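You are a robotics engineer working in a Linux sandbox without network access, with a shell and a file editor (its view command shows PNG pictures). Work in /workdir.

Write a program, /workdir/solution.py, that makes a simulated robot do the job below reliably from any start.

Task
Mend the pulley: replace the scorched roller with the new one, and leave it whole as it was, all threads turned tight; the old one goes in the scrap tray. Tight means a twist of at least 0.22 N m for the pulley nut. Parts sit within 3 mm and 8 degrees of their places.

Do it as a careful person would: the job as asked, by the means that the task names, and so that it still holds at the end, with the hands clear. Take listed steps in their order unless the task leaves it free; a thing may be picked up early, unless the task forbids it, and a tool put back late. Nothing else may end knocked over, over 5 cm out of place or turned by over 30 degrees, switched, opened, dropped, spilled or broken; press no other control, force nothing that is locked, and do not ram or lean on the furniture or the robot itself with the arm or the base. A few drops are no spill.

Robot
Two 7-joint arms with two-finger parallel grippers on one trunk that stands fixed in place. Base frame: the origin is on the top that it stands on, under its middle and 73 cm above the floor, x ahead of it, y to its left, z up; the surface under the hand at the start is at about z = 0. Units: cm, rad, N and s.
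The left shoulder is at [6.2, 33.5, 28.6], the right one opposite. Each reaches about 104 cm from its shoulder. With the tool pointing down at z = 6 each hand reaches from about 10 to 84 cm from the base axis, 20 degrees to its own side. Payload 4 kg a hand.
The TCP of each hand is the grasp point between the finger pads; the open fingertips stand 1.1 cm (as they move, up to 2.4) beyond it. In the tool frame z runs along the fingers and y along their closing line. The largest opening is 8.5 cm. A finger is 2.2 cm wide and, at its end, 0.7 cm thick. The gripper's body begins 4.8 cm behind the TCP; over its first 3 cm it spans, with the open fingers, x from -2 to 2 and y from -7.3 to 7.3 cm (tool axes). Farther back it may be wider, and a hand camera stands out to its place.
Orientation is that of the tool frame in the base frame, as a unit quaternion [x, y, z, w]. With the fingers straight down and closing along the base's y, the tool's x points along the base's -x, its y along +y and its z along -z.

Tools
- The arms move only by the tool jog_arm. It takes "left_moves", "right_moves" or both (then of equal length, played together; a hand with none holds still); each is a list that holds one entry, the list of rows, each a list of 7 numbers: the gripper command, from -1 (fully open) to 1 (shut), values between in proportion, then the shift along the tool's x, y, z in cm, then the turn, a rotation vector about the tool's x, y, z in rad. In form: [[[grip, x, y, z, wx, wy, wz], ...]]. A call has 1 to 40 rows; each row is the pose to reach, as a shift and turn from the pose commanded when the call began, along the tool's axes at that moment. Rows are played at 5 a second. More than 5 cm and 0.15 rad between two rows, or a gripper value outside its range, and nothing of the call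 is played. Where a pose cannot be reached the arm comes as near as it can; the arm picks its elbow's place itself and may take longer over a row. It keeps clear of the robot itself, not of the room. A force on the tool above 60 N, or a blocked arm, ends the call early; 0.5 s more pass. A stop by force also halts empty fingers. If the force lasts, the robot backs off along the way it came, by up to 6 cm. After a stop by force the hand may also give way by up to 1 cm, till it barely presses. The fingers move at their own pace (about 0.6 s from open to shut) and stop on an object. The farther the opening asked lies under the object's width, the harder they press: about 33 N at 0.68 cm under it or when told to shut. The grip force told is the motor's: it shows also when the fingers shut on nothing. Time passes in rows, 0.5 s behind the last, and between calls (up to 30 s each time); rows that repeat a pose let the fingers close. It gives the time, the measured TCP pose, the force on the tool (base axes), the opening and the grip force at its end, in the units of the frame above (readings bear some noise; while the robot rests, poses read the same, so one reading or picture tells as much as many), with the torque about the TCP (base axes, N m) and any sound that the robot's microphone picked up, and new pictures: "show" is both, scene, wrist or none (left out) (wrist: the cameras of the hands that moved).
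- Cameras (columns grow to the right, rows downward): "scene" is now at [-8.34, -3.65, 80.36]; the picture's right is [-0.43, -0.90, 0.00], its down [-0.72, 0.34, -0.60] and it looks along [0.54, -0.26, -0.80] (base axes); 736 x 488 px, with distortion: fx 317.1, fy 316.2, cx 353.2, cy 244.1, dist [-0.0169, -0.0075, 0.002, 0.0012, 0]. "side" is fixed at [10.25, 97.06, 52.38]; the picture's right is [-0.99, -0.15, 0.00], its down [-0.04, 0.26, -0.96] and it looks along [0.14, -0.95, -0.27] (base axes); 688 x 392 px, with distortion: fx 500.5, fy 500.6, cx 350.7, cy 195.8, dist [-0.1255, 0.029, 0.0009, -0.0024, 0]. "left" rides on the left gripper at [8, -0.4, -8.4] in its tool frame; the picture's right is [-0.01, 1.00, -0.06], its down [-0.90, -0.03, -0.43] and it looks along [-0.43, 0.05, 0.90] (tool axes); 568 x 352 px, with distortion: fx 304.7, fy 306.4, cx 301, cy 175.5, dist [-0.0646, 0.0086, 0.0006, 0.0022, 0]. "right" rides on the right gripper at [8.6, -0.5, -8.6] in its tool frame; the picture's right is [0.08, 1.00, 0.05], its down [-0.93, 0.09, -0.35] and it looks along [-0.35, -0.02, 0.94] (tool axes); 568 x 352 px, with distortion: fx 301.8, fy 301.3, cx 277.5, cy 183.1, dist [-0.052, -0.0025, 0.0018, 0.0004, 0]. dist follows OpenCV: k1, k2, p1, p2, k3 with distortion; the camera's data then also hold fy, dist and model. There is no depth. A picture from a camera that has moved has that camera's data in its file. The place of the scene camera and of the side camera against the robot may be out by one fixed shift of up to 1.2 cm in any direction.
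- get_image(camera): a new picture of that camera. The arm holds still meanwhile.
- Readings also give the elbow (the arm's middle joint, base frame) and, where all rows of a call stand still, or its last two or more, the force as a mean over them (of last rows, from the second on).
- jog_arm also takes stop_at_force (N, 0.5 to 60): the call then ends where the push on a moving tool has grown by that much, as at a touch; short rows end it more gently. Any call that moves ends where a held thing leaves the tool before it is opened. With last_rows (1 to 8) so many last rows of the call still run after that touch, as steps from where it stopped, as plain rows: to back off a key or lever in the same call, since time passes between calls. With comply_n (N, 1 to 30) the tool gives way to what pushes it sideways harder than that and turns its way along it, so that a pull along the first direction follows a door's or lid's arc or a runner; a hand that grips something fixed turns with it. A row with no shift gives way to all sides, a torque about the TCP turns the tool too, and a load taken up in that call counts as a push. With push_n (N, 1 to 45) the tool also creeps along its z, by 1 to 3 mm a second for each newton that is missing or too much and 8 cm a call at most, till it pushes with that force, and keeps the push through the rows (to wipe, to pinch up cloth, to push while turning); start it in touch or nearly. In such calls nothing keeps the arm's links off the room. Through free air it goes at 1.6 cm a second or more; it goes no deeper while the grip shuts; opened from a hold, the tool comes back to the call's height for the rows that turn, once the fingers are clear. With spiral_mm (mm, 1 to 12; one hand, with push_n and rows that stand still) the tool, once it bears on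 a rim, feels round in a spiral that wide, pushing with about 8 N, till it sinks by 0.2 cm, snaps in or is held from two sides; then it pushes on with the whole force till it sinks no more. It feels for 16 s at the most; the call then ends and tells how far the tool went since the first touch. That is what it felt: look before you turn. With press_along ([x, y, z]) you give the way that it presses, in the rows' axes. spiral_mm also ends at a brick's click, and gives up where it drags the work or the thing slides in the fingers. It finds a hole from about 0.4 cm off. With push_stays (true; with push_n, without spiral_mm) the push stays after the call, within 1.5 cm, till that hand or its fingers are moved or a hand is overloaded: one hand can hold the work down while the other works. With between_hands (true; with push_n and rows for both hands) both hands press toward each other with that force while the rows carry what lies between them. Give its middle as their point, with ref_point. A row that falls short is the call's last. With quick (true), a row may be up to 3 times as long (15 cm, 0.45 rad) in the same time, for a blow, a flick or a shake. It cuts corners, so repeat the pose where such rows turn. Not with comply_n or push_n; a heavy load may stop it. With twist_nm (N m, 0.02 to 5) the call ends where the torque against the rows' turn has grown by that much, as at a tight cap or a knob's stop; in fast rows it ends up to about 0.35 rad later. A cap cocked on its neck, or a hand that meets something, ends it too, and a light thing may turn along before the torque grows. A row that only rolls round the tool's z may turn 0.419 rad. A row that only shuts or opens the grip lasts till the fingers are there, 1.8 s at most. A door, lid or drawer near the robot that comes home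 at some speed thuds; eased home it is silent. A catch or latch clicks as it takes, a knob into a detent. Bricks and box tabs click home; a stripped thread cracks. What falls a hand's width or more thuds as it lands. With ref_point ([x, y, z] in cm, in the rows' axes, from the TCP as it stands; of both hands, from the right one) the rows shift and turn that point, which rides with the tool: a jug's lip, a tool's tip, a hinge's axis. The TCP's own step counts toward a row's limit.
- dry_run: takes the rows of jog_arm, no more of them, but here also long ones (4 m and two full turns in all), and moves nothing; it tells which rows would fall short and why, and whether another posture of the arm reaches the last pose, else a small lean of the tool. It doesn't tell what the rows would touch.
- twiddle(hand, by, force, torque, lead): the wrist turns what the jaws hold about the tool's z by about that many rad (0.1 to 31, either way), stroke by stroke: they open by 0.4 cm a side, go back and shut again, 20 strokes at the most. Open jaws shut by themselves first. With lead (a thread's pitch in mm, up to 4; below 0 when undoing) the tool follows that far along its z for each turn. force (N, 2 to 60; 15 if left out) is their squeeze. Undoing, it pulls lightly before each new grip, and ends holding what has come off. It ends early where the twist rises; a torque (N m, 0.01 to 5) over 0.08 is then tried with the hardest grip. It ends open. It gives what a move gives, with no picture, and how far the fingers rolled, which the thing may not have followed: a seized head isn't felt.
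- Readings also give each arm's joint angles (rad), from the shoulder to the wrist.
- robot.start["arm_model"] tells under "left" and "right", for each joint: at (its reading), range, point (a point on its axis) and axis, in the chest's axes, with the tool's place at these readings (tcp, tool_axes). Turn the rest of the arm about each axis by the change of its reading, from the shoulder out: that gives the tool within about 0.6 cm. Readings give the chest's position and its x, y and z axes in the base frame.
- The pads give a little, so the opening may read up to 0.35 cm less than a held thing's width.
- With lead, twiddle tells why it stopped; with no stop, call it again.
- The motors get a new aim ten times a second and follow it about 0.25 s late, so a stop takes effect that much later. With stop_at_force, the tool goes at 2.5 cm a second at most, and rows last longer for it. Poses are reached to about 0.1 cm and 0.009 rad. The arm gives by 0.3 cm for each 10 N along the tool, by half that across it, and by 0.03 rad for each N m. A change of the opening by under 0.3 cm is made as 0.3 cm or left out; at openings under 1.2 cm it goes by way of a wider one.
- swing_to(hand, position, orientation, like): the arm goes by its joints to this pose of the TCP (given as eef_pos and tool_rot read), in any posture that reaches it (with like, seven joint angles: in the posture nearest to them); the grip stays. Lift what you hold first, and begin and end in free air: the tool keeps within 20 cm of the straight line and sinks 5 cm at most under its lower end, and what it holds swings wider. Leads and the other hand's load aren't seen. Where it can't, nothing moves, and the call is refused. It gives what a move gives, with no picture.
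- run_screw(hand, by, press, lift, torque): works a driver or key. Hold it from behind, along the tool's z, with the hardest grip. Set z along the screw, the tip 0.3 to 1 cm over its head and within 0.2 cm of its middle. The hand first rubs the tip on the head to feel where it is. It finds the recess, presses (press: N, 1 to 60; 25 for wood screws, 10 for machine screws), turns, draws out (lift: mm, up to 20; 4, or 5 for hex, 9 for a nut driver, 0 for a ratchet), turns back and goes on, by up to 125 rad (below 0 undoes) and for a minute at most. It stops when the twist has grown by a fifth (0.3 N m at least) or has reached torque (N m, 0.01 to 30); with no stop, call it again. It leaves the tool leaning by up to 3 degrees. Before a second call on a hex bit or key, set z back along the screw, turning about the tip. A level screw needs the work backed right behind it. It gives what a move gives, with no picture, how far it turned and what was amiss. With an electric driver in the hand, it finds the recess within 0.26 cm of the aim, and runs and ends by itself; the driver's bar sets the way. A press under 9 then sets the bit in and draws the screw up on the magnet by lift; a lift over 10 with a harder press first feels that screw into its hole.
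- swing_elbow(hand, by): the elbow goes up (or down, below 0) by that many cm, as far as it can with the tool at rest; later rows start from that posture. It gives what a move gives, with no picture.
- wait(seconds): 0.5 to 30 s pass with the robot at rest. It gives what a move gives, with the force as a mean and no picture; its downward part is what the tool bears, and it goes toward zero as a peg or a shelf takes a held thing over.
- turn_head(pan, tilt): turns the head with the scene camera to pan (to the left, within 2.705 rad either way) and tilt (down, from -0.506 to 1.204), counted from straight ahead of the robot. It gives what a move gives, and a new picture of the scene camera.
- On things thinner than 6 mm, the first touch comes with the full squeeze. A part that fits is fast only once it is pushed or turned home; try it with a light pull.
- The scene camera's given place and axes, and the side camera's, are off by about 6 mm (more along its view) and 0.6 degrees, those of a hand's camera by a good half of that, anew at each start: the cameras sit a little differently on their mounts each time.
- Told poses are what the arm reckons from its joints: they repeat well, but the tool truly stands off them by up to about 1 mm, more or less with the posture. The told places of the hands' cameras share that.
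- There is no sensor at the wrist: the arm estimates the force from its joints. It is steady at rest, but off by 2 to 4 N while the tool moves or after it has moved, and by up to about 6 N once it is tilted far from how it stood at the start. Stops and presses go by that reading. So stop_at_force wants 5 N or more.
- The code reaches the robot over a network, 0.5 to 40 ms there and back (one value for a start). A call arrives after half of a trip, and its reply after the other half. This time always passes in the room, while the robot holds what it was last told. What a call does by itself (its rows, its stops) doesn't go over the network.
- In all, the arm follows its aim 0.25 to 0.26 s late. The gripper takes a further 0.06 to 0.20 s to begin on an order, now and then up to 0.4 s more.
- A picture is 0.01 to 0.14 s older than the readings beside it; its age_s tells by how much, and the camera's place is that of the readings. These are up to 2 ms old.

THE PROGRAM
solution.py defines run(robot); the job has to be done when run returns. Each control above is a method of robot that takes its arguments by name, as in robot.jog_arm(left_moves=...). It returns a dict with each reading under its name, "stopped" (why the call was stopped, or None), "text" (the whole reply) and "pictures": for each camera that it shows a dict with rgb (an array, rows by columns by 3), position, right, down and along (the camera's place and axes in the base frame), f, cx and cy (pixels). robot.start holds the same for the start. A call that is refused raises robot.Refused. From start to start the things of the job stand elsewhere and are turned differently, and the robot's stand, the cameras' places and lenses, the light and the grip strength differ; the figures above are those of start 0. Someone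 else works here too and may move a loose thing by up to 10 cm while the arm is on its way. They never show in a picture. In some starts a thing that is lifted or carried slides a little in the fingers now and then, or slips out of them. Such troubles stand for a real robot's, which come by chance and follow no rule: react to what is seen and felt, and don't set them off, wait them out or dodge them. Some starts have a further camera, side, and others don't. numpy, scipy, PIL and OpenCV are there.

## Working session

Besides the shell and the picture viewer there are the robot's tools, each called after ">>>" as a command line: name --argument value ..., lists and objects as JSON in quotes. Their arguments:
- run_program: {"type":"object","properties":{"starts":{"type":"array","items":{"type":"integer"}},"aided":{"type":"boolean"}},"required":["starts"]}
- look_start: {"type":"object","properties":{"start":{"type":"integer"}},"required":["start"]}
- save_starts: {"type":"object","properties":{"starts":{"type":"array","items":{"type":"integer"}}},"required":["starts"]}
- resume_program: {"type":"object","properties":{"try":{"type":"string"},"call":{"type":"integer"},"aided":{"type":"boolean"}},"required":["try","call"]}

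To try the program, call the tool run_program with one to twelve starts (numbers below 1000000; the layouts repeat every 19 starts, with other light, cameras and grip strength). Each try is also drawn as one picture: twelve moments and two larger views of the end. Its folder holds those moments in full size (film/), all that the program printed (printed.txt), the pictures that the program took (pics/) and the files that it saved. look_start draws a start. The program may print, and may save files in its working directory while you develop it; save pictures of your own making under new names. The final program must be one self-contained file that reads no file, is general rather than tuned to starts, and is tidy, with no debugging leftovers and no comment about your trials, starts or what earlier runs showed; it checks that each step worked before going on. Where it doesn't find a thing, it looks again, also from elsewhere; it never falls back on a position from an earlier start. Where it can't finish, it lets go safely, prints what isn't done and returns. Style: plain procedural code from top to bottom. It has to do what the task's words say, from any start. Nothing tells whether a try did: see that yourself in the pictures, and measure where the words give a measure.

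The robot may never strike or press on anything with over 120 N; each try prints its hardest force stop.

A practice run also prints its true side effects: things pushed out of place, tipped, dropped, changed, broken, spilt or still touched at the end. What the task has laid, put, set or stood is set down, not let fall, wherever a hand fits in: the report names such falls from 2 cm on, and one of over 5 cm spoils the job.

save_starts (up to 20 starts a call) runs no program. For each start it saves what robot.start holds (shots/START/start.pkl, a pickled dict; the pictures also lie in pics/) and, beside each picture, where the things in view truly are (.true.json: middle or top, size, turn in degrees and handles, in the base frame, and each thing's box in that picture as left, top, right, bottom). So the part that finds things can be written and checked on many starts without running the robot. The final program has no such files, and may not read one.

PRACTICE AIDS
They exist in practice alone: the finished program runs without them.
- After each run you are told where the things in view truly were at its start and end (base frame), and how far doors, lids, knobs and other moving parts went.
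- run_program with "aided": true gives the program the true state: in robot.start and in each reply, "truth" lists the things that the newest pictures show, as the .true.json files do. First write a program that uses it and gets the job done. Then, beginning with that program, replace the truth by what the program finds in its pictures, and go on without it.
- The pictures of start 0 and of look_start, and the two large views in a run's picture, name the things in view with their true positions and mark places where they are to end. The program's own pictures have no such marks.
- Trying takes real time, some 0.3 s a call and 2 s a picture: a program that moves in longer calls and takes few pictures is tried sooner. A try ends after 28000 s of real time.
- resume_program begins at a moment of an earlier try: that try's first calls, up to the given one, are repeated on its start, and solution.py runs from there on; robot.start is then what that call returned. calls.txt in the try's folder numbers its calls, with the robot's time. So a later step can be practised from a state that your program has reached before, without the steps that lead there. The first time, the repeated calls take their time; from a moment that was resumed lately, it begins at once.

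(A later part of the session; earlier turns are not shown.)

View /workdir/v/a.png

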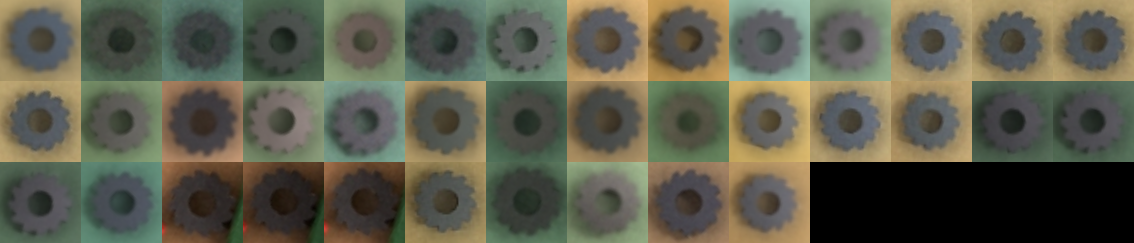

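```bash
cd /workdir && wc -l src/*.py dev/*.py && cat build.sh exp.sh && cat src/00_head.py src/10_motion.py src/20_cam.py
```

```text
  114 src/00_head.py
  197 src/10_motion.py
   84 src/20_cam.py
  195 src/30_find.py
   94 src/40_parts.py
  156 src/50_look.py
  118 src/55_search.py
  412 src/60_steps.py
   46 src/90_run.py
   92 dev/base.py
   20 dev/c1.py
   14 dev/cam.py
   20 dev/e1.py
   26 dev/e2.py
   14 dev/e3.py
   33 dev/e4.py
   31 dev/e5.py
   29 dev/e6.py
   34 dev/e7.py
   22 dev/lib.py
   11 dev/lint.py
   57 dev/mot.py
    8 dev/resume.py
    7 dev/show.py
    7 dev/sub.py
   16 dev/t1.py
   16 dev/t2.py
   14 dev/t3.py
   14 dev/t4.py
   22 dev/t5.py
   18 dev/t6.py
   25 dev/t7.py
   17 dev/t8.py
   52 dev/trace.py
    7 dev/truth.py
    9 dev/x1.py
    7 dev/x2.py
 2058 total
#!/bin/bash
cd /workdir; cat src/*.py dev/trace.py > solution.py; python dev/lint.py solution.py
#!/bin/bash
cd /workdir; cat src/[0-8]*.py dev/resume.py dev/$1.py dev/trace.py > solution.py; python dev/lint.py solution.py
"""Mend the pulley: take its stack off the shaft, swap the scorched roller, and build it up again.

Lengths are in cm and angles in rad. A pose is [x, y, z, yaw, lean] of the point between the
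fingertips. The pulley's measures are nominal ones; they are multiplied by job.scale, which is measured.
"""
from collections import namedtuple
from types import SimpleNamespace

import cv2
import numpy as np
from scipy import ndimage
from scipy.optimize import least_squares, minimize
from scipy.spatial.transform import Rotation

TURN = 2 * np.pi
TIP = 2.38                  # nearly shut fingertips beyond the TCP
WRIST = 33.0                # from the fingertips to the wrist's middle
WIDEST, FINGER_WIDTH = 8.5, 2.2
NEAREST, FARTHEST = 25.0, 70.0      # reach from a shoulder with the fingers pointing down
ALOFT = 34.0                # fingertips at this height clear what stands on the bench
WORK_ANGLE = TURN / 3       # the wrist's angle for work on the shaft
STROKE = TURN * 2 / 3
ANY_YAW = np.arange(0, TURN, TURN / 24)

# Spheres (x, y, z, radius) that stand for the hand and its camera, from the fingertips in the tool's axes.
HAND = np.array([(0, 2, -2.5, 1.2), (0, -2, -2.5, 1.2), (0, 3.8, -6, 1.7), (0, -3.8, -6, 1.7), (0, 5, -9, 1.8),
                 (0, -5, -9, 1.8), (0, 0, -13, 4.2), (0, 0, -20, 5), (0, 0, -28, 5.5), (8.3, 0, -12, 3.2)])

PULLEY_HEIGHT = 12.1        # from the board to the shaft's end; depths count down from that end
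NOTCH_RADIUS, NOTCH_DEPTH, NOTCH_ANGLES = 5.2, 5.05, np.radians([30, 150, 270])
SEAT_RADIUS, SEAT_DEPTH, SEAT_OPENING = 3.6, 6.7, 1.9
ROLLER_RADIUS, ROLLER_LENGTH = 1.0, 1.5
SHEAVE_RADIUS, POST_DEPTH = 6.25, 4.5
FOOT_HALF, FOOT_HEIGHT = 7.0, 1.2
TRAY_SIZE, TRAY_HEIGHT, TRAY_FLOOR = (9.7, 11.6), 2.3, 0.4
BOARD_THICKNESS, CLOTH_HEIGHT = 1.2, 5.5
PLATE_GUESS, SIZES = 8.0, np.arange(0.82, 1.22, 0.05)     # the plate's height and sizes to try before measuring
MAP_CELL = 0.25
LEAD_IN = 0.8               # the nut slides this far down the shaft before its thread takes
FEED = 0.085                # and then goes this far in a stroke
TIGHT = 0.22                # N m
SQUEEZE = 42.0              # N; on the nut's flats this can pass on about twice that twist

# From the top down. depth: of the underside; width: where gripped; radius: the widest; hold: the fingertips'
# height over the underside; edges: radius, height and softness of the circles by which it is known.
Part = namedtuple("Part", "depth height width radius hold edges tint")
STACK = {
    "nut": Part(1.5, 1.2, 1.9, 1.25, 0.42, [(0.58, 1.2, 1.0), (1.25, 0.15, 1.0)], (0, -0.03)),
    "washer": Part(2.0, 0.5, 2.69, 1.35, 0.03, [(0.7, 0.5, 1.0), (1.35, 0.4, 1.0)], (0.12, -0.7)),
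    "dog": Part(2.9, 0.9, 3.09, 1.56, 0.1, [(0.68, 0.8, 1.0), (1.48, 0.7, 2.0)], (0, -0.03)),
    "spacer": Part(3.9, 1.0, 2.38, 1.2, 0.15, [(0.7, 0.9, 1.0), (1.2, 0.8, 1.0)], (0.37, -0.6)),
    "plate": Part(5.5, 1.6, 3.38, 5.88, 0.6, [], None),
}

job = SimpleNamespace()


class Failed(Exception):
    """A step did not work."""


class Dropped(Failed):
    """The held thing has left the fingers."""


# ---------------------------------------------------------------- geometry

def unit(angle):
    return np.stack([np.cos(angle), np.sin(angle)], -1)


def wrap(angle, period=TURN):
    return (angle + period / 2) % period - period / 2


def apart(a, b):
    """Distance as seen from above."""
    return np.linalg.norm(np.asarray(a, float)[..., :2] - np.asarray(b, float)[..., :2], axis=-1)


def tool_axes(yaw, lean=0.0):
    """At yaw 0 the camera is on the robot's side of the fingers; a lean raises it over them."""
    return Rotation.from_euler("ZY", np.transpose([yaw, np.pi + lean])).as_matrix()


def shoulder(hand=None):
    return np.array(job.robot.start["arm_model"][hand or job.arm.name]["point"][0][:2])


def bearing(place):
    offset = np.asarray(place)[..., :2] - shoulder()
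    return np.arctan2(offset[..., 1], offset[..., 0])


def wrist_angle(place, yaw):
    """Yaw counted from the arm's direction: the last joint's ends lie near 0 and a whole turn."""
    return (yaw - bearing(place)) % TURN


def reach_margin(place, hand=None):
    r = apart(place, shoulder(hand))
    return np.minimum(r - NEAREST, FARTHEST - r)


def within_reach(place, inner, outer):
    """The nearest place that keeps these margins to the limits of reach."""
    return shoulder() + np.clip(apart(place, shoulder()), NEAREST + inner, FARTHEST - outer) * unit(bearing(place))


def off_robot(place):
    """The distance to the trunk or to the idle arm's shoulder, whichever is less."""
    return np.minimum(apart(place, (0, 0)) - 4, apart(place, shoulder() * [1, -1]) - 10.5)


# ---------------------------------------------------------------- moving

def reading(name):
    return job.now[f"{job.arm.name}_{name}"]


def measured_tcp():
    return np.array(reading("eef_pos")), Rotation.from_quat(reading("tool_rot")).as_matrix()


def measured():
    place, axes = measured_tcp()
    return np.r_[place + TIP * axes[:, 2], np.arctan2(-axes[0, 1], axes[1, 1]), np.arcsin(axes[2, 0])]


def forget_aim():
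    """Rows count from the commanded pose, which is not told: take it anew from the measured one."""
    job.arm.aim, job.arm.goal, job.arm.aim_samples = measured_tcp(), measured(), 1


def refine_aim():
    """After a move through free air, average what is left between the aim and the reading."""
    arm = job.arm
    arm.aim_samples += 1
    gain = max(1 / arm.aim_samples, 0.2)
    (place, axes), (seen_place, seen_axes) = arm.aim, measured_tcp()
    error = Rotation.from_matrix(seen_axes @ axes.T).as_rotvec()
    arm.aim = place + gain * (seen_place - place), Rotation.from_rotvec(gain * error).as_matrix() @ axes


def use_arm(name):
    if name not in job.arms:
        job.arm = SimpleNamespace(name=name, width=WIDEST, held=None, stuck=False, camera_fix=np.zeros(6))
        job.arms[name] = job.arm
        forget_aim()
        place, axes = measured_tcp()
        shot = job.robot.start["pictures"].get(name) or job.robot.get_image(camera=name)["pictures"][name]
        job.arm.camera_mount = axes.T @ (shot["position"] - place) - [0, 0, TIP]
    job.arm = job.arms[name]


def poses_through(goals, step, turn):
    """Poses along straight lines through the goals; the hand turns the way that its wrist allows."""
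    poses, last = [], job.arm.goal
    for goal in goals:
        goal = np.r_[goal, 0.0][:5]
        wrist = wrist_angle(last, last[3]), wrist_angle(goal, goal[3])
        for count in range(max(1, int(np.ceil(np.linalg.norm((goal - last)[:3]) / step - 1e-6))), 200):
            line = np.linspace(last, goal, count + 1)
            line[:, 3] = np.linspace(*wrist, count + 1) + bearing(line)
            if np.linalg.norm(np.diff(line[:, 3:], axis=0), axis=1).max() <= turn:
                break
        poses += list(line[1:])
        last = goal
    return poses


def rows_for(poses):
    """Shifts and turns from the commanded pose; the turns count on past half a turn."""
    (place, axes), rows = job.arm.aim, [np.zeros(6)]
    for pose in poses:
        to = tool_axes(*pose[3:])
        turn = Rotation.from_matrix(axes.T @ to).as_rotvec()
        if np.linalg.norm(turn - rows[-1][3:]) > np.pi:
            turn *= 1 - TURN / np.linalg.norm(turn)
        rows.append(np.r_[axes.T @ (pose[:3] - TIP * to[:, 2] - place), turn])
    return rows[1:]


def aim_at(pose):
    axes = tool_axes(*pose[3:])
    job.arm.goal, job.arm.aim = pose, (pose[:3] - TIP * axes[:, 2], axes)


def jog(rows, **options):
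    """Play rows; raises if the held thing is gone or the arm was kept from its way."""
    arm = job.arm
    rows = [np.r_[np.clip(1 - 2 * arm.width / WIDEST, -1, 1), row].tolist() for row in rows]
    job.now = job.robot.jog_arm(**{f"{arm.name}_moves": [rows]}, **options)
    why = job.now["stopped"] or ""
    if arm.held and ("held thing" in why or reading("grasp_force") < 5):
        name, arm.held = arm.held, None
        forget_aim()
        job.places[name] = arm.goal[:3].copy()
        job.astray.add(name)
        raise Dropped(f"the {name} slipped out of the fingers")
    if "held thing" in why:
        forget_aim()
    if "out of reach" in job.now["text"] or "limit" in why or "blocked" in why:
        forget_aim()
        arm.stuck = True
        raise Failed(why or "a pose is out of reach")
    return why


def move(*goals, width=None, step=4.4, turn=0.135, hold=0, touch=None, free=True):
    """Go through the goals. With touch (N), stop at such a push, and tell whether there was one."""
    if width is not None:
        job.arm.width = width
    poses = poses_through(goals, step, turn)
    poses += [poses[-1]] * hold
    for first in range(0, len(poses), 40):
        part, origin = poses[first:first + 40], job.arm.goal
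        if jog(rows_for(part), **({"stop_at_force": touch} if touch else {})):
            line = (part[-1] - origin)[:3]
            share = (measured() - origin)[:3] @ line / max(line @ line, 1e-6)
            aim_at(np.r_[origin[:3] + share * line, part[-1][3:]])
            return True
        aim_at(part[-1])
    if free and not touch:
        refine_aim()
    return False


def at_height(z):
    pose = job.arm.goal.copy()
    pose[2] = z
    return pose


def feel_down(lowest, step=0.2, force=6):
    """Lower until something is really in the way; gives the fingertips' height there, or None."""
    for _ in range(6):
        if not move(at_height(lowest), step=step, touch=force) and measured()[2] < lowest + 0.15:
            return None
        height = measured()[2]
        move(at_height(height - 0.25), hold=1, free=False)
        if measured()[2] > height - 0.1:
            return measured()[2]
    return measured()[2]


def jaws(width):
    """Set the opening, and give it once the fingers have come to rest."""
    job.arm.width = width
    for _ in range(3):
        jog(np.zeros((1, 6)))
        if abs(reading("opening") - width) < 0.32 or reading("grasp_force") > 15:
            break
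    return reading("opening")


def roll(yaw, rise=0.0):
    """Turn the upright hand to a yaw, the way that its wrist allows."""
    pose = job.arm.goal
    angle = wrist_angle(pose, yaw) - wrist_angle(pose, pose[3])
    shares = np.linspace(0, 1, int(abs(angle) / 0.41) + 2)[1:]
    if jog([[0, 0, -rise * share, 0, 0, -angle * share] for share in shares]):
        forget_aim()
    else:
        aim_at(pose + [0, 0, rise, angle, 0])


def swing(pose):
    """Go by the joints to a pose high in the air, with the elbow up."""
    axes, side = tool_axes(*pose[3:]), 1 if job.arm.name == "right" else -1
    like = [side * bearing(pose), 0.4, 0, 1.5, 0, 1.3, side * (wrist_angle(pose, pose[3]) - np.pi)]
    job.now = job.robot.swing_to(hand=job.arm.name, position=(pose[:3] - TIP * axes[:, 2]).tolist(),
                                 orientation=Rotation.from_matrix(axes).as_quat().tolist(),
                                 like=[float(angle) for angle in like])
    forget_aim()


def posture_is_good():
    joints, pose = reading("joint angles"), measured()
    side = 1 if job.arm.name == "right" else -1
    upright = side * (wrist_angle(pose, pose[3]) - np.pi)
    return abs(joints[2]) < 0.9 and abs(joints[4]) < 0.45 and abs(joints[6] - upright) < 0.7


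def falls_short(goals):
    rows = [np.r_[0, row].tolist() for row in rows_for(poses_through(goals, 8, 0.3))]
    return "would fall short" in job.robot.dry_run(**{f"{job.arm.name}_moves": [rows]})["text"]


def go_aloft(pose):
    """Reach a pose above everything on the bench, setting the arm's posture right if need be."""
    if job.arm.goal[2] < ALOFT:
        move(at_height(max(job.arm.goal[2], 20)), np.r_[within_reach(job.arm.goal, 0, 18), ALOFT, job.arm.goal[3]])
    if posture_is_good() and not falls_short([pose]):
        move(pose)
    else:
        swing(pose)


def rest_arm():
    """Take the hand up and to its own side."""
    pose, way = job.arm.goal, 0.9 * np.sign(shoulder()[1])
    go_aloft(np.r_[shoulder() + 36 * unit(way), ALOFT + 8, way + np.clip(wrist_angle(pose, pose[3]), 0.5, 5.8), 0.0])


def camera_over(place, height, yaw, lean, back=0.0):
    """The pose that has the hand's camera at this height, over the place or somewhat back from it."""
    camera = np.r_[np.asarray(place[:2]) - back * unit(yaw), height]
    return np.r_[camera - tool_axes(yaw, lean) @ job.arm.camera_mount, yaw, lean]


# ---------------------------------------------------------------- pictures

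def picture(camera=None):
    name = camera or job.arm.name
    shot = dict(job.robot.get_image(camera=name)["pictures"][name])
    shot["fix"] = job.arms[name].camera_fix if name in job.arms else np.zeros(6)
    return shot


def camera_pose(shot):
    """The camera's place and axes, corrected by the shift and turn found for its mount."""
    axes = np.array([shot["right"], shot["down"], shot["along"]], float)
    fix = shot.get("fix", np.zeros(6))
    return shot["position"] + fix[:3] @ axes, Rotation.from_rotvec(fix[3:]).as_matrix() @ axes


def project(shot, points):
    place, axes = camera_pose(shot)
    local = (np.asarray(points, float) - place) @ axes.T
    depth = np.maximum(local[..., 2], 1e-2)
    x, y = local[..., 0] / depth, local[..., 1] / depth
    k1, k2, p1, p2, k3 = shot.get("dist", np.zeros(5))
    r2 = np.minimum(x * x + y * y, 3.0)
    gain = 1 + r2 * (k1 + r2 * (k2 + r2 * k3)) + 2 * (p1 * np.clip(y, -2, 2) + p2 * np.clip(x, -2, 2))
    return np.stack([shot["f"] * (x * gain + p2 * r2) + shot["cx"],
                     shot.get("fy", shot["f"]) * (y * gain + p1 * r2) + shot["cy"]], -1)


def along_sight(shot, points, z):
    """Where the camera's lines of sight through the points meet the level z."""
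    place = camera_pose(shot)[0]
    rays = np.asarray(points, float) - place
    return place + rays * ((z - place[2]) / rays[..., 2])[..., None]


def colours(shot, points):
    """Colours (0 to 1) seen at a table of points; black outside the picture."""
    pixels = np.clip(project(shot, points), -9, 9999).astype(np.float32)
    return cv2.remap(shot["rgb"], pixels[..., 0], pixels[..., 1], cv2.INTER_LINEAR).astype(np.float32) / 255


def level(xy, z):
    xy = np.asarray(xy, float)
    return np.concatenate([xy, np.broadcast_to(np.asarray(z, float), xy.shape[:-1])[..., None]], -1)


def grid(centre, z, half, cell):
    steps = np.arange(-int(half / cell), int(half / cell) + 1) * cell
    return level(np.stack(np.meshgrid(steps + centre[0], steps + centre[1], indexing="ij"), -1), z)


def blur(image, sigma):
    return cv2.GaussianBlur(image.astype(np.float32), (0, 0), sigma)


def disc(size):
    return cv2.getStructuringElement(cv2.MORPH_ELLIPSE, (size, size))


def ring_mean(image, cell, inner, outer):
    radius = apart(grid((0, 0), 0, outer + cell, cell), (0, 0))
    ring = ((radius >= inner) & (radius <= outer)).astype(np.float32)
    return cv2.filter2D(image.astype(np.float32), -1, ring / ring.sum(), borderType=cv2.BORDER_CONSTANT)


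def peaks(score, points, count, gap):
    """The best places of a score, at least gap apart, as (score, point)."""
    score, found = score.copy(), []
    for _ in range(count):
        index = np.unravel_index(score.argmax(), score.shape)
        found.append((float(score[index]), points[index].copy()))
        score[apart(points, points[index]) < gap] = -np.inf
    return found


def polish(score, guess, steps):
    """The nearby values with the highest score."""
    simplex = np.asarray(guess, float) + np.vstack([np.zeros(len(steps)), np.diag(steps)])
    options = {"initial_simplex": simplex, "xatol": 0.002, "fatol": 1e-4, "maxfev": 400}
    return minimize(lambda values: -score(values), simplex[0], method="Nelder-Mead", options=options).x


# ---------------------------------------------------------------- finding things in a picture
```

```bash
cd /workdir && cat src/30_find.py src/40_parts.py
```

```text
def at_notches(spin, size, spots=(NOTCH_RADIUS,)):
    """The same spots (outward + 1j * sideways) at each of the plate's three notches, from its middle."""
    turned = size * np.outer(np.exp(1j * (spin + NOTCH_ANGLES)), spots)
    return np.stack([turned.real, turned.imag], -1)


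def notch_contrasts(shot, fit, z):
    """How much brighter it is just outside each notch's liner than just inside."""
    offsets = np.array([[-0.24], [-0.14], [-0.06], [0.06], [0.14], [0.24]])
    side = np.linspace(4.8, 5.6, 5) + 1j * (0.8 + offsets)
    outline = np.hstack([4.6 - offsets + 1j * np.linspace(-0.6, 0.6, 7), side, side.conj()])
    seen = colours(shot, level(fit[:2] + at_notches(*fit[2:], outline), z)).max(-1).reshape(3, 2, 3, -1)
    return ((seen[:, 1].mean(1) - seen[:, 0].mean(1)) / (seen.max((1, 2)) + 0.02)).mean(1)


def fit_plate(shot, near, z, reach, sizes):
    """The plate with its face at height z, by its dark notch liners: (contrast, [x, y, spin, size])."""
    cell, rim = 0.2, 40
    points = grid(near, z, reach + rim * cell, cell)
    light = np.log(blur(colours(shot, points).max(-1), 1) + 0.05)
    count, guesses = len(points) - 2 * rim, []
    for size in sizes:
        for spin in np.arange(0, TURN / 3, 0.04):
            spots = at_notches(spin, size, [4.15, 5.1 - 1.25j, 5.1 + 1.25j, 4.85, 5.1 - 0.5j, 5.1 + 0.5j])
            seen = np.array([[light[i:i + count, j:j + count] for i, j in notch]
                             for notch in rim + np.rint(spots / cell).astype(int)])
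            steps = np.minimum(seen[:, :3] - seen[:, 3:], 0.8)
            score = steps.min((0, 1)) + steps.mean((0, 1))
            i, j = np.unravel_index(score.argmax(), score.shape)
            guesses.append((score[i, j], *points[rim + i, rim + j, :2], spin, size))

    def contrast(fit):
        return notch_contrasts(shot, fit, z).mean()

    guess = max((guess[1:] for guess in sorted(guesses)[-30:]), key=contrast)
    fit = polish(contrast, guess, [0.15, 0.15, 0.03, 0.025])
    return float(notch_contrasts(shot, fit, z).min()), fit


def fit_pulley(views, top=None, scale=None):
    """The pulley's centre, top, turn and scale from several views; also finds the error of the camera's mount."""
    spin = views[0][1][2]
    pixels = [project(shot, level(fit[:2] + at_notches(spin + wrap(fit[2] - spin, TURN / 3), fit[3]), z))
              for shot, fit, z in views]

    def errors(p):
        marks = level(p[:2] + at_notches(p[3], p[4]), p[2] - NOTCH_DEPTH * p[4])
        seen = [(project(dict(view[0], fix=p[5:]), marks) - at).ravel() / 0.5 for view, at in zip(views, pixels)]
        height = (p[2] - PULLEY_HEIGHT * p[4] - 1) / 1.5 if top is None else (p[2] - top) / 0.03
        size = (p[4] - 1) / 0.1 if scale is None else (p[4] - scale) / 0.005
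        return np.r_[np.concatenate(seen), height, size, p[5:8] / 0.35, p[8:] / 0.006]

    result = least_squares(errors, np.r_[views[-1][1][:2], PULLEY_HEIGHT + 1, spin, 1.0, np.zeros(6)])
    if np.abs(result.fun).max() > 8:
        raise Failed("the views of the pulley do not agree")
    job.arm.camera_fix = result.x[5:]
    return result.x[:2], *result.x[2:5]


def tint(image):
    """Colour without brightness: red against green, and blue against green."""
    light = np.log(np.asarray(image) + 0.04)
    return light[..., ::2] - light[..., 1:2]


def opened(mask, size):
    return cv2.morphologyEx(mask.astype(np.uint8), cv2.MORPH_OPEN, disc(size)) > 0


def regions(mask, smallest):
    labels, _ = ndimage.label(mask)
    sizes = np.bincount(labels.ravel())[1:]
    return [labels == 1 + index for index in np.argsort(-sizes) if sizes[index] >= smallest]


def room(mask):
    """For each cell of the bench map, how far it is to the nearest one outside the mask."""
    return ndimage.distance_transform_edt(np.pad(mask, 1))[1:-1, 1:-1] * MAP_CELL


def on_map(layer, places):
    index = np.rint((np.asarray(places)[..., :2] - job.bench.points[0, 0, :2]) / MAP_CELL).astype(int)
    index = np.clip(index, 0, len(layer) - 1)
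    return layer[index[..., 0], index[..., 1]]


def board_colour(shot):
    ring = job.centre + np.arange(10.5, 13, 0.5)[:, None, None] * unit(np.arange(0, TURN, 0.05))
    seen = colours(shot, level(ring, job.board)).reshape(-1, 3)
    return np.median(seen[seen.max(1) > 0.15], axis=0)


def fit_tray(shot):
    """The corners of the red tray's rim, or None."""
    points = grid(job.centre, job.board + TRAY_HEIGHT, 45, MAP_CELL)
    image = blur(colours(shot, points), 0.7)
    redness = (tint(image) - tint(job.arm.board_colour)) @ [1, 0.4]
    redness[(image[..., 0] < 0.15) | (image[..., 0] < 1.4 * image[..., 1:].max(-1))] = 0
    found = []
    for limit in (0.25, 0.35, 0.5, 0.65):
        for region in regions(redness > limit, 300):
            body = opened(ndimage.binary_fill_holes(region), 13)
            if body.any():
                box = cv2.minAreaRect(points[body][:, :2].astype(np.float32))
                misfit = np.abs(np.sort(box[1]) - TRAY_SIZE).max()
                gaps = 1 - body.sum() * MAP_CELL ** 2 / np.prod(box[1])
                if misfit < 2.2 and gaps < 0.15:
                    found.append((misfit + 10 * gaps + apart(box[0], job.centre) / 10, cv2.boxPoints(box)))
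    return min(found, key=lambda entry: entry[0])[1].astype(float) if found else None


def inside(corners, points):
    """How far inside a rectangle the points lie."""
    middle, sides = corners.mean(0), np.diff(corners[:3], axis=0)
    lengths = np.linalg.norm(sides, axis=1)
    return (lengths / 2 - np.abs((np.asarray(points)[..., :2] - middle) @ sides.T) / lengths).min(-1)


def in_tray(points):
    return inside(job.tray, points)


def map_bench(shot):
    """From a view from above: where board and table are bare, and how far off the yellow cloth and tall things are."""
    points = grid(job.centre, job.board, 52, MAP_CELL)
    image = blur(colours(shot, points), 0.7)
    tints, board_tint = tint(image), tint(job.arm.board_colour)
    slope = np.hypot(*np.gradient(np.log(image + 0.08), axis=(0, 1)))
    smooth = (slope.max(-1) < 0.045) & (slope.mean(-1) < 0.03) & (image.max(-1) > 0.1)
    patches = [(region, np.median(tints[region], axis=0)) for region in regions(opened(smooth, 7), 150)]

    def patches_like(shade, touching):
        chosen = [region for region, own in patches if np.linalg.norm(own - shade) < 0.17 and (region & touching).any()]
        return np.any(chosen, axis=0) & (np.linalg.norm(tints - shade, axis=-1) < 0.35)

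    away = apart(points, job.centre)
    brown = patches_like(board_tint, (away > 10) & (away < 16))
    alike = (np.linalg.norm(tints - board_tint, axis=-1) < 0.2) & (image.max(-1) > job.arm.board_colour.max() / 2)
    board = np.any([brown, away < 7] + [area for area in regions(opened(alike, 3), 150) if (area & brown).any()], axis=0)
    on_board = inside(cv2.boxPoints(cv2.minAreaRect(points[board][:, :2].astype(np.float32))), points)
    beside = np.abs(on_board + 3) < 1
    table = patches_like(next((own for region, own in patches if (region & beside).any()), np.inf), beside)
    yellow = (tints[..., 1] < board_tint[1] - 0.25) & (np.abs(tints[..., 0] - 0.25) < 0.3) & (on_board < -8)
    cloth = np.zeros_like(yellow) | np.any(regions(opened(yellow, 3), 800)[:1], axis=0)
    low = (on_board > -2) | table | (in_tray(points) > -2.5) | (room(~cloth) < 2)
    job.bench = SimpleNamespace(points=points, board=on_board > -0.6, bare=room(brown | table),
                                clear=room(~opened(~low, 5)), off_cloth=room(~cloth))


def radius_of(name):
    return job.scale * (STACK[name].radius if name in STACK else ROLLER_RADIUS)


def room_for(name, points):
    """How far the points are from whatever else lies on the bench."""
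    gaps = [apart(points, place) - radius_of(other) for other, place in job.places.items() if other != name]
    return np.min([on_map(job.bench.bare, points), np.abs(in_tray(points))] + gaps, axis=0)


def choose_parking():
    """A bare place within reach for each part, with room for the hand, and on the board if possible."""
    bench = job.bench
    offsets = bench.points[..., :2] - job.centre
    ribbed = bench.board & (offsets @ (job.tray.mean(0) - job.centre) > 0) & (offsets[..., 0] < 3)
    flat = np.minimum(bench.bare, room(~ribbed))
    usable = (flat > 2) & (reach_margin(bench.points) > 0) & (bench.points[..., 0] > 11)
    points = bench.points[::2, ::2][usable[::2, ::2]]
    clear = np.min([on_map(bench.clear, way) for way in np.linspace(job.centre, points[:, :2], 11)[6:]], axis=0)
    general = np.minimum.reduce([reach_margin(points) - 1, clear - 6.5, off_robot(points) - 11.5])
    hemmed_in = np.min([pinch_crowding(level(level(points, yaw), 0), 1) for yaw in ANY_YAW[::2]], axis=0)
    liking = np.where(on_map(bench.board, points), 0.3, 0.05 * np.minimum(clear - 13, 0)) - 0.5 * hemmed_in
    liking += 0.03 * np.minimum(reach_margin(points), 10) - 0.01 * apart(points, job.centre)

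    def best_places(name, taken, count=1):
        margin = on_map(flat, points) - max(radius_of(name) + 0.5, 3.0)
        margin = np.minimum.reduce([general, margin] + [apart(points, place) - radius_of(name) - radius_of(other) - 3
                                                        for other, place in taken.items()])
        score = np.where(margin > -1, liking - (np.minimum(margin, 1) - 1) ** 2 / 2, -np.inf)
        return [(value, place[:2]) for value, place in peaks(score, points, count, 1.5) if value > -6]

    plans = []
    for value, place in best_places("plate", {}, 30):
        total, plan = 3 * value, {"plate": place}
        for name in ("washer", "nut", "dog", "spacer"):
            for value, place in best_places(name, plan):
                plan[name] = place
                total += value
        if len(plan) == len(STACK):
            plans.append((total, plan))
    if not plans:
        raise Failed("there is no room to lay the parts down")
    job.parking = max(plans, key=lambda entry: entry[0])[1]
    job.hem = {n: hemmed_in[apart(points, p).argmin()] for n, p in job.parking.items()}, max(p[0] for p in plans)  # DEV


def roller_likeness(image, name):
    """How orange, or for the old roller how dark and grey, the colours are against the board."""
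    board = job.arm.board_colour
    shade = tint(image) - tint(board)
    if name == "old roller":
        greyness = np.clip((0.28 - np.abs(shade[..., 0] + 0.08)) / 0.13, 0, 1)
        return np.clip(0.9 - image.max(-1) / board.max(), 0, 0.4) * greyness
    red, green, blue = np.moveaxis(image, -1, 0)
    yellowness = (green - blue) / np.maximum(red - blue, 0.02)
    return np.clip(shade @ [1, -0.5], 0, 0.6) * np.clip((yellowness - 0.18) / 0.1, 0, 1)


def roller_outline(shot, middle, axis):
    """Evenly spaced pixels on a roller's outline, and the outward directions there."""
    across = np.cross(axis, [0.6, 0, 0.8])
    across /= np.linalg.norm(across)
    rim = ROLLER_RADIUS * unit(np.linspace(0, TURN, 32, endpoint=False)) @ [across, np.cross(axis, across)]
    ends = [middle + job.scale * (rim + end * ROLLER_LENGTH * axis) for end in (-0.5, 0.5)]
    corners = cv2.convexHull(project(shot, np.vstack(ends)).astype(np.float32))[:, 0] @ [1, 1j]
    corners = np.r_[corners, corners[0]]
    way = np.r_[0, np.cumsum(np.abs(np.diff(corners)))]
    pixels = np.interp(np.linspace(0, way[-1], 96, endpoint=False), way, corners)
    outward = -1j * (np.roll(pixels, -1) - np.roll(pixels, 1))
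    return pixels, outward / np.abs(outward)


def fit_roller(shot, name, near):
    """A roller close to a point: how well it fits, its middle, whether it stands, and its axis' direction."""
    image = blur(shot["rgb"], 0.7) / 255
    likeness, shades = blur(roller_likeness(image, name), 0.5), np.log(image + 0.08)
    slopes = np.dstack(np.gradient(blur(shades - 0.5 * shades.mean(-1, keepdims=True), 0.6), axis=(1, 0)))
    offsets = shot["f"] / np.linalg.norm(near - shot["position"]) * np.array([[-0.2], [-0.08], [0.08], [0.2]])

    def sample(layer, spots):
        return cv2.remap(layer, spots.real.astype(np.float32), spots.imag.astype(np.float32), cv2.INTER_LINEAR)

    def contrast(fit):
        axis = np.r_[unit(fit[2]), 0] if len(fit) > 2 else np.array([0, 0, 1.0])
        height = near[2] - axis[2] * (ROLLER_RADIUS - ROLLER_LENGTH / 2) * job.scale
        pixels, outward = roller_outline(shot, np.r_[fit[:2], height], axis)
        seen, slope = sample(likeness, pixels + offsets * outward), sample(slopes, pixels[None])[0]
        slope = (slope[:, :3] + 1j * slope[:, 3:]) / outward[:, None]
        across, along = np.linalg.norm([slope.real, slope.imag], axis=-1)
        edge = (across - along) / (np.hypot(across, along) + 0.03)
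        return np.mean((seen[:2].mean(0) - seen[2:].mean(0)) / (seen.max(0) + 0.1) + edge) / 2

    fits = [polish(contrast, [*near[:2], yaw], [0.2, 0.2, 0.3]) for yaw in np.arange(0, np.pi, np.pi / 6)]
    fit = max(fits + [polish(contrast, near[:2], [0.2, 0.2])], key=contrast)
    return SimpleNamespace(score=contrast(fit), place=np.r_[fit[:2], near[2]], stands=len(fit) == 2, yaw=fit[-1])


def roller_candidates(shot, name, near, reach):
    cell = 0.15
    points = grid(near, near[2], reach + 2.5, cell)
    likeness = roller_likeness(blur(colours(shot, points), 0.7), name).astype(np.float32)
    narrow = likeness - cv2.morphologyEx(likeness, cv2.MORPH_OPEN, disc(23))
    score = ring_mean(narrow, cell, 0, 0.9) - ring_mean(narrow, cell, 1.5, 2.2)
    return [point for value, point in peaks(score * unclaimed(shot, points, name), points, 5, 2) if value > 0.06]


def unclaimed(shot, points, name):
    """Leaves out the lines of sight that meet other things whose places are known."""
    known = [(place, radius_of(other)) for other, place in job.places.items()
             if other != name and other not in job.astray]
    known += [(np.r_[job.centre, job.top - depth], 1.0) for depth in range(6)]
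    if "plate" in job.places:
        known += [(place, ROLLER_RADIUS) for index, place in enumerate(seat_places()) if index != job.seat]
    elif name not in STACK:
        known += [(np.r_[job.centre, floor_at(job.centre)], SHEAVE_RADIUS * job.scale)]
    return np.all([apart(along_sight(shot, points, place[2]), place) > radius + 0.4 for place, radius in known], axis=0)


def fit_ring(shot, name, near, reach):
    """Where a small part may lie flat at the height of near, by its round edges and its tint: [(score, place)]."""
    part, cell, rim = STACK[name], 0.1, 20
    points = grid(near, near[2], reach + rim * cell, cell)
    count, scores = len(points) - 2 * rim, []
    for radius, height, softness in part.edges:
        image = blur(np.log(colours(shot, points + [0, 0, height * job.scale]) + 0.08), softness)
        slope = np.stack(np.gradient(image - 0.7 * image.mean(-1, keepdims=True), axis=(0, 1)), -1) * softness
        strength = np.linalg.norm(slope, axis=(-2, -1)) + 0.008
        score = np.zeros((count, count))
        for way in unit(np.linspace(0, np.pi, 16, endpoint=False)).astype(np.float32):
            facing = np.linalg.norm(slope @ way, axis=-1) - np.linalg.norm(slope @ [-way[1], way[0]], axis=-1)
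            for i, j in rim + np.rint(np.outer([-1, 1], way) * radius * job.scale / cell).astype(int):
                score += (facing / strength)[i:i + count, j:j + count] / 32
        scores.append(score)
    face = tint(colours(shot, points + [0, 0, 0.8 * part.height * job.scale]))
    off_tint = np.linalg.norm(ring_mean(face, cell, 0.8 * job.scale, 1.05 * job.scale) - part.tint, axis=-1)
    score = (np.mean(scores, 0) + np.min(scores, 0)) / 2 - np.clip(off_tint[rim:-rim, rim:-rim] - 0.3, 0, 0.4) / 2
    points = points[rim:-rim, rim:-rim]
    return peaks(score * unclaimed(shot, points, name), points, 4, 2)
```

```bash
cd /workdir && cat src/50_look.py src/55_search.py
```

```text
# ---------------------------------------------------------------- choosing poses and looking

def floor_at(place):
    """The height of what a small thing would lie on there."""
    offset = np.asarray(place[:2]) - job.centre
    if np.linalg.norm(offset) < SHEAVE_RADIUS * job.scale:
        return job.top - job.scale * (SEAT_DEPTH if "plate" in job.places else NOTCH_DEPTH)
    if np.abs(unit(job.spin + np.array([0, TURN / 4])) @ offset).max() < FOOT_HALF * job.scale:
        return job.board + FOOT_HEIGHT * job.scale
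    if in_tray(place) > 0:
        return job.board + TRAY_FLOOR
    return job.board - (0 if on_map(job.bench.board, place) else BOARD_THICKNESS)


def crowding(poses):
    """A cost for each pose, which grows as the hand comes near things or the arm near its limits."""
    poses = np.reshape(poses, (-1, 5))
    axes, radii = tool_axes(poses[:, 3], poses[:, 4]), HAND[:, 3]
    spots = poses[:, None, :3] + HAND[:, :3] @ axes.transpose(0, 2, 1)
    away, heights = apart(spots, job.centre), spots[..., 2]
    costs = 0.3 * np.maximum(radii + 2 - on_map(job.bench.clear, spots), 0) ** 2
    costs *= np.interp(heights - radii, [22, ALOFT], [1, 0])
    for beside, top in ((away - SHEAVE_RADIUS * job.scale, job.top - POST_DEPTH * job.scale),
                        (away - 1.6, job.top), (np.abs(in_tray(spots)), job.board + TRAY_HEIGHT),
                        (on_map(job.bench.off_cloth, spots), job.board + CLOTH_HEIGHT), (off_robot(spots), np.inf)):
        gaps = np.hypot(np.maximum(beside, 0), np.maximum(heights - top, 0)) - radii
        costs += 10 * np.maximum(1 - gaps, 0) ** 2
    beyond_reach = np.minimum(reach_margin(poses[:, :3] - WRIST * axes[:, :, 2]), 0)
    near_stop = np.maximum(abs(wrist_angle(poses, poses[:, 3]) - np.pi) - 2.1, 0)
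    return costs.sum(1) + beyond_reach ** 2 + 20 * near_stop ** 2


def pinch_crowding(poses, side):
    """The worst crowding on the quarter turn between two crosswise pinches."""
    return np.max([crowding(np.add(poses, [0, 0, 0, side * turn, 0])) for turn in np.linspace(0, TURN / 4, 5)], axis=0)


def way_to(pose):
    """Goals that lead to a pose by way of a height that clears the pulley, with a halt at the corners."""
    height = job.top + 3
    over = [at_height(height)] if job.arm.goal[2] < height - 0.6 else []
    over += [np.r_[pose[:2], height, pose[3:]]] if pose[2] < height - 0.6 else []
    return [goal for goal in over for _ in range(2)] + [pose]


def best_pose(poses, extra_costs=0.0):
    """The pose that is least crowded, the way to it included, or one nearly as good if the arm cannot get there."""
    def cost(pose):
        way = crowding([job.arm.goal] + poses_through(way_to(pose), 4, 0.35))
        turn = wrist_angle(pose, pose[3]) - wrist_angle(job.arm.goal, job.arm.goal[3])
        return way[-1] + way.max() - max(way[0], way[-1]) + 0.3 * abs(turn) + abs(pose[4])

    costs = np.array([cost(pose) for pose in poses]) + np.ravel(extra_costs)
    good = [poses[index] for index in costs.argsort()[:12] if costs[index] < costs.min() + 4]
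    return next((pose for pose in good if not falls_short(way_to(pose))), good[0])


def travel(pose, **options):
    if job.arm.stuck or falls_short(way_to(pose)):
        job.arm.stuck = False
        go_aloft(np.r_[within_reach(job.arm.goal, 10, 18), ALOFT + 3, job.arm.goal[3], 0.0])
        if falls_short(way_to(pose)):
            raise Failed("a pose is out of reach")
    move(*way_to(pose), **options)


def look_down(place, height=0.0):
    """A picture from over a place, with the fingers higher than the pulley."""
    height += job.top + 15
    travel(best_pose([camera_over(place, height, yaw, 0.25, 2) for yaw in ANY_YAW]))
    return picture()


def backed_off(pose, distance):
    return np.r_[pose[:3] - distance * tool_axes(*pose[3:])[:, 2], pose[3:]]


def go_near(pose, **options):
    """Go straight to a pose close by if that way is free, else by way of the safe height."""
    way = crowding(poses_through([pose], 2, 0.3))
    if apart(pose, job.arm.goal) < 3 and way.max() < max(way[0], way[-1]) + 1:
        move(pose, **options)
    else:
        travel(pose, **options)


def find_pulley():
    """Choose the hand, and get a view from above with the pulley in its middle."""
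    contrast, fit = fit_plate(job.robot.start["pictures"]["scene"], (38, 0), PLATE_GUESS, 38, SIZES)
    hand = "left" if reach_margin(fit, "left") > 2 or contrast < 0.2 else "right"
    use_arm("right" if hand == "left" else "left")
    rest_arm()
    use_arm(hand)
    job.arm.width = 0.0
    places = [fit[:2]] * (contrast > 0.2) + [shoulder() + 42 * unit(-np.sign(shoulder()[1]) * a) for a in (0.9, 0.4, 1.2)]
    for _ in range(8):
        place = places.pop(0)
        side = np.sign(shoulder()[1])
        go_aloft(camera_over(place, 48, side * max(0, side * bearing(place) + 0.7), 0.25, 4))
        shot = picture()
        contrast, fit = fit_plate(shot, place, PLATE_GUESS, 24, SIZES)
        if contrast > 0.28 and apart(fit, place) < 6:
            return shot, fit, PLATE_GUESS
        places = [fit[:2]] * (contrast > 0.28) + places + [place]
    raise Failed("the pulley is not to be seen")


def survey():
    """Measure the pulley by sight and touch; find the tray and room to lay the parts down."""
    views = [find_pulley()]
    place = views[0][1][:2]
    for turn in (TURN * 3 / 4, TURN / 4):
        move([*place, 18.0, bearing(place) + turn], width=WIDEST)
        shot = picture()
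        contrast, fit = fit_plate(shot, place, PLATE_GUESS, 3, SIZES)
        if contrast < 0.28:
            raise Failed("the pulley is not where it was")
        views.append((shot, fit, PLATE_GUESS))
    job.centre, job.top, job.spin, job.scale = fit_pulley(views)

    move([*job.centre, job.top + 2.5, work_yaw()], width=0.0, hold=3)
    move(at_height(job.top + 1.0))
    top = feel_down(job.top - 1.5)
    if top is None:
        raise Failed("the shaft is not where it was seen")
    move(at_height(top + 1))
    job.arm.strength, job.views = reading("grasp_force") + 10, views
    job.centre, job.top, job.spin, job.scale = fit_pulley(views, top)
    job.board = job.top - PULLEY_HEIGHT * job.scale

    overview = dict(views[0][0], fix=job.arm.camera_fix)
    job.arm.board_colour = board_colour(overview)
    job.tray = fit_tray(overview)
    if job.tray is None:
        raise Failed("the scrap tray is not to be seen")
    map_bench(overview)
    seen = candidates(overview, "new roller", job.centre)
    job.places["new roller"] = seen[0] if seen else np.r_[job.centre, job.top]
    job.astray = set() if seen else {"new roller"}
    choose_parking()
    job.overview = overview  # DEV
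    note("survey", job.centre, job.top, np.degrees(job.spin), job.scale, job.arm.camera_fix[:3], *job.parking.values())


def refine_scale():
    """The widths felt of the round parts give the scale better than the pictures did."""
    felt = sum(job.widths.values()) / sum(STACK[name].width for name in job.widths)
    job.scale = fit_pulley(job.views, job.top, felt)[-1]
    job.board = job.top - PULLEY_HEIGHT * job.scale
    note("scale", felt * 100, job.scale * 100, job.arm.camera_fix[:3])


def work_yaw():
    return bearing(job.centre) + WORK_ANGLE


def onto_floor(shot, point, above):
    """Follow the line of sight through a point down to where it is that far above what lies beneath."""
    for z in np.arange(job.top - 3, job.board - 2, -0.1):
        place = along_sight(shot, point, z + above)
        if z <= floor_at(place):
            return np.r_[place[:2], floor_at(place) + above]


def candidates(shot, name, spot):
    """Places in a picture where a loose thing may be, the likeliest first."""
    if name == "plate":
        contrast, fit = fit_plate(shot, spot, job.board, 25, job.scale * np.array([0.96, 1.0, 1.04]))
        return [np.r_[fit[:2], floor_at(fit)]] * (contrast > 0.2)
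    found = []
    for near, reach in ((np.r_[spot[:2], job.board], 24), (np.r_[job.centre, floor_at(job.centre)], 6)):
        if name in STACK:
            found += [(score, onto_floor(shot, place, 0)) for score, place in fit_ring(shot, name, near, reach)
                      if score > 0.4 and abs(floor_at(place) - near[2]) < 3]
        else:
            for place in roller_candidates(shot, name, near + [0, 0, radius_of(name)], reach):
                score = fit_roller(shot, name, place).score
                if score > 0.2 and abs(floor_at(place) - near[2]) < 3:
                    found.append((score, onto_floor(shot, place, radius_of(name))))
    return [place for _, place in sorted(found, key=lambda entry: -entry[0])
            if on_map(job.bench.clear, place) > 0 and reach_margin(place) > -11][:3]


def search(name):
    """Gives places to examine: where the thing was left, then what is seen from there and from all round."""
    last = job.places[name]
    if name not in job.astray:
        yield last
    around = [job.centre + 18 * unit(angle) for angle in (-1.7, 1.7)]
    for spot, height in [(last, 6), (job.centre, 15)] + [(spot, 15) for spot in around]:
        spot = within_reach(spot, 5, 5 + height / 2)
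        yield from candidates(look_down(spot, height), name, spot)


def locate_part(name):
    """Where a part of the stack lies, and for the plate how it is turned."""
    for place in search(name):
        shot, near = look_down(place), np.r_[place[:2], floor_at(place)]
        if name == "plate":
            face = near[2] + (STACK[name].depth - NOTCH_DEPTH) * job.scale
            contrast, fit = fit_plate(shot, near, face, 2, [job.scale])
            note("plate", contrast, fit, np.degrees(fit[2]))
            if contrast > 0.28:
                return np.r_[fit[:2], near[2]], fit[2]
        else:
            score, seen = fit_ring(shot, name, near, 2)[0]
            note(name, score, seen)
            if score > (0.4 if apart(seen, job.places[name]) < 0.6 else 0.55):
                return seen, 0.0
    raise Failed(f"the {name} is nowhere to be seen")


def roller_grips(roller):
    """Poses that take a roller by its ends, and poses that take it across; one that stands has only those."""
    if roller.stands:
        return [], [np.r_[roller.place, yaw, -0.4] for yaw in ANY_YAW]
    return ([np.r_[roller.place, roller.yaw + side * TURN / 4, lean] for side in (-1, 1) for lean in (0, -0.2, 0.2, -0.4, 0.4)],
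            [np.r_[roller.place - [0, 0, 0.45], roller.yaw + turn, lean] for turn in (0, np.pi) for lean in (0, 0.3)])


def locate_roller(name):
    """Find a roller and look at it from close by, from the side that it will be taken from."""
    for place in search(name):
        shot, place = look_down(place), np.r_[place[:2], floor_at(place) + radius_of(name)]
        nearby = roller_candidates(shot, name, place, 3)
        roller = fit_roller(shot, name, nearby[0]) if nearby else None
        for look in range(3):
            note(name, roller)
            if roller is None or roller.score < 0.3:
                break
            ends, _ = roller_grips(roller)
            pose = best_pose(ends or [np.r_[roller.place, yaw, 0.0] for yaw in ANY_YAW])
            go_near(backed_off(pose, 4.5), width=ROLLER_LENGTH * job.scale + 1)
            shot = picture()
            nearby = roller_candidates(shot, name, np.r_[roller.place[:2], place[2]], 3)
            roller = fit_roller(shot, name, nearby[0]) if nearby else None
            if roller and roller.score > 0.37 and apart(roller.place, pose) < 1:
                if roller.stands or abs(wrap(roller.yaw - pose[3], np.pi)) > 1.3 or look == 2:
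                    note(name, roller)
                    return roller
    raise Failed(f"the {name} is nowhere to be seen")


def seat_places():
    return level(job.centre + SEAT_RADIUS * job.scale * unit(job.spin + np.arange(6) * TURN / 6),
                 job.top - SEAT_DEPTH * job.scale)


def good_rollers():
    """For each of the six seats, whether an orange roller is seen in it."""
    shot = look_down(job.centre)
    patches = np.array([colours(shot, grid(place, place[2] + 0.9, 0.5, 0.1)) for place in seat_places()])
    orange = np.median(patches[..., 0] - patches[..., 2], axis=(1, 2))
    note("seats", orange)
    return orange > max(0.17, 0.45 * np.median(orange))


def locate_tray():
    for spot, height in ((job.tray.mean(0), 4), (job.tray.mean(0), 20), (job.centre, 20)):
        shot = look_down(within_reach(spot, 5, 5 + height / 2), height)
        corners = fit_tray(shot)
        if corners is not None:
            job.tray = corners
            return shot
    raise Failed("the scrap tray is nowhere to be seen")


def old_roller_in_tray():
    shot = locate_tray()
    points = grid(job.tray.mean(0), job.board + TRAY_HEIGHT, 8, 0.15)
    grey = roller_likeness(blur(colours(shot, points), 0.7), "old roller") > 0.12
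    return opened(grey & (in_tray(points) > 0.3), 5).any()
```

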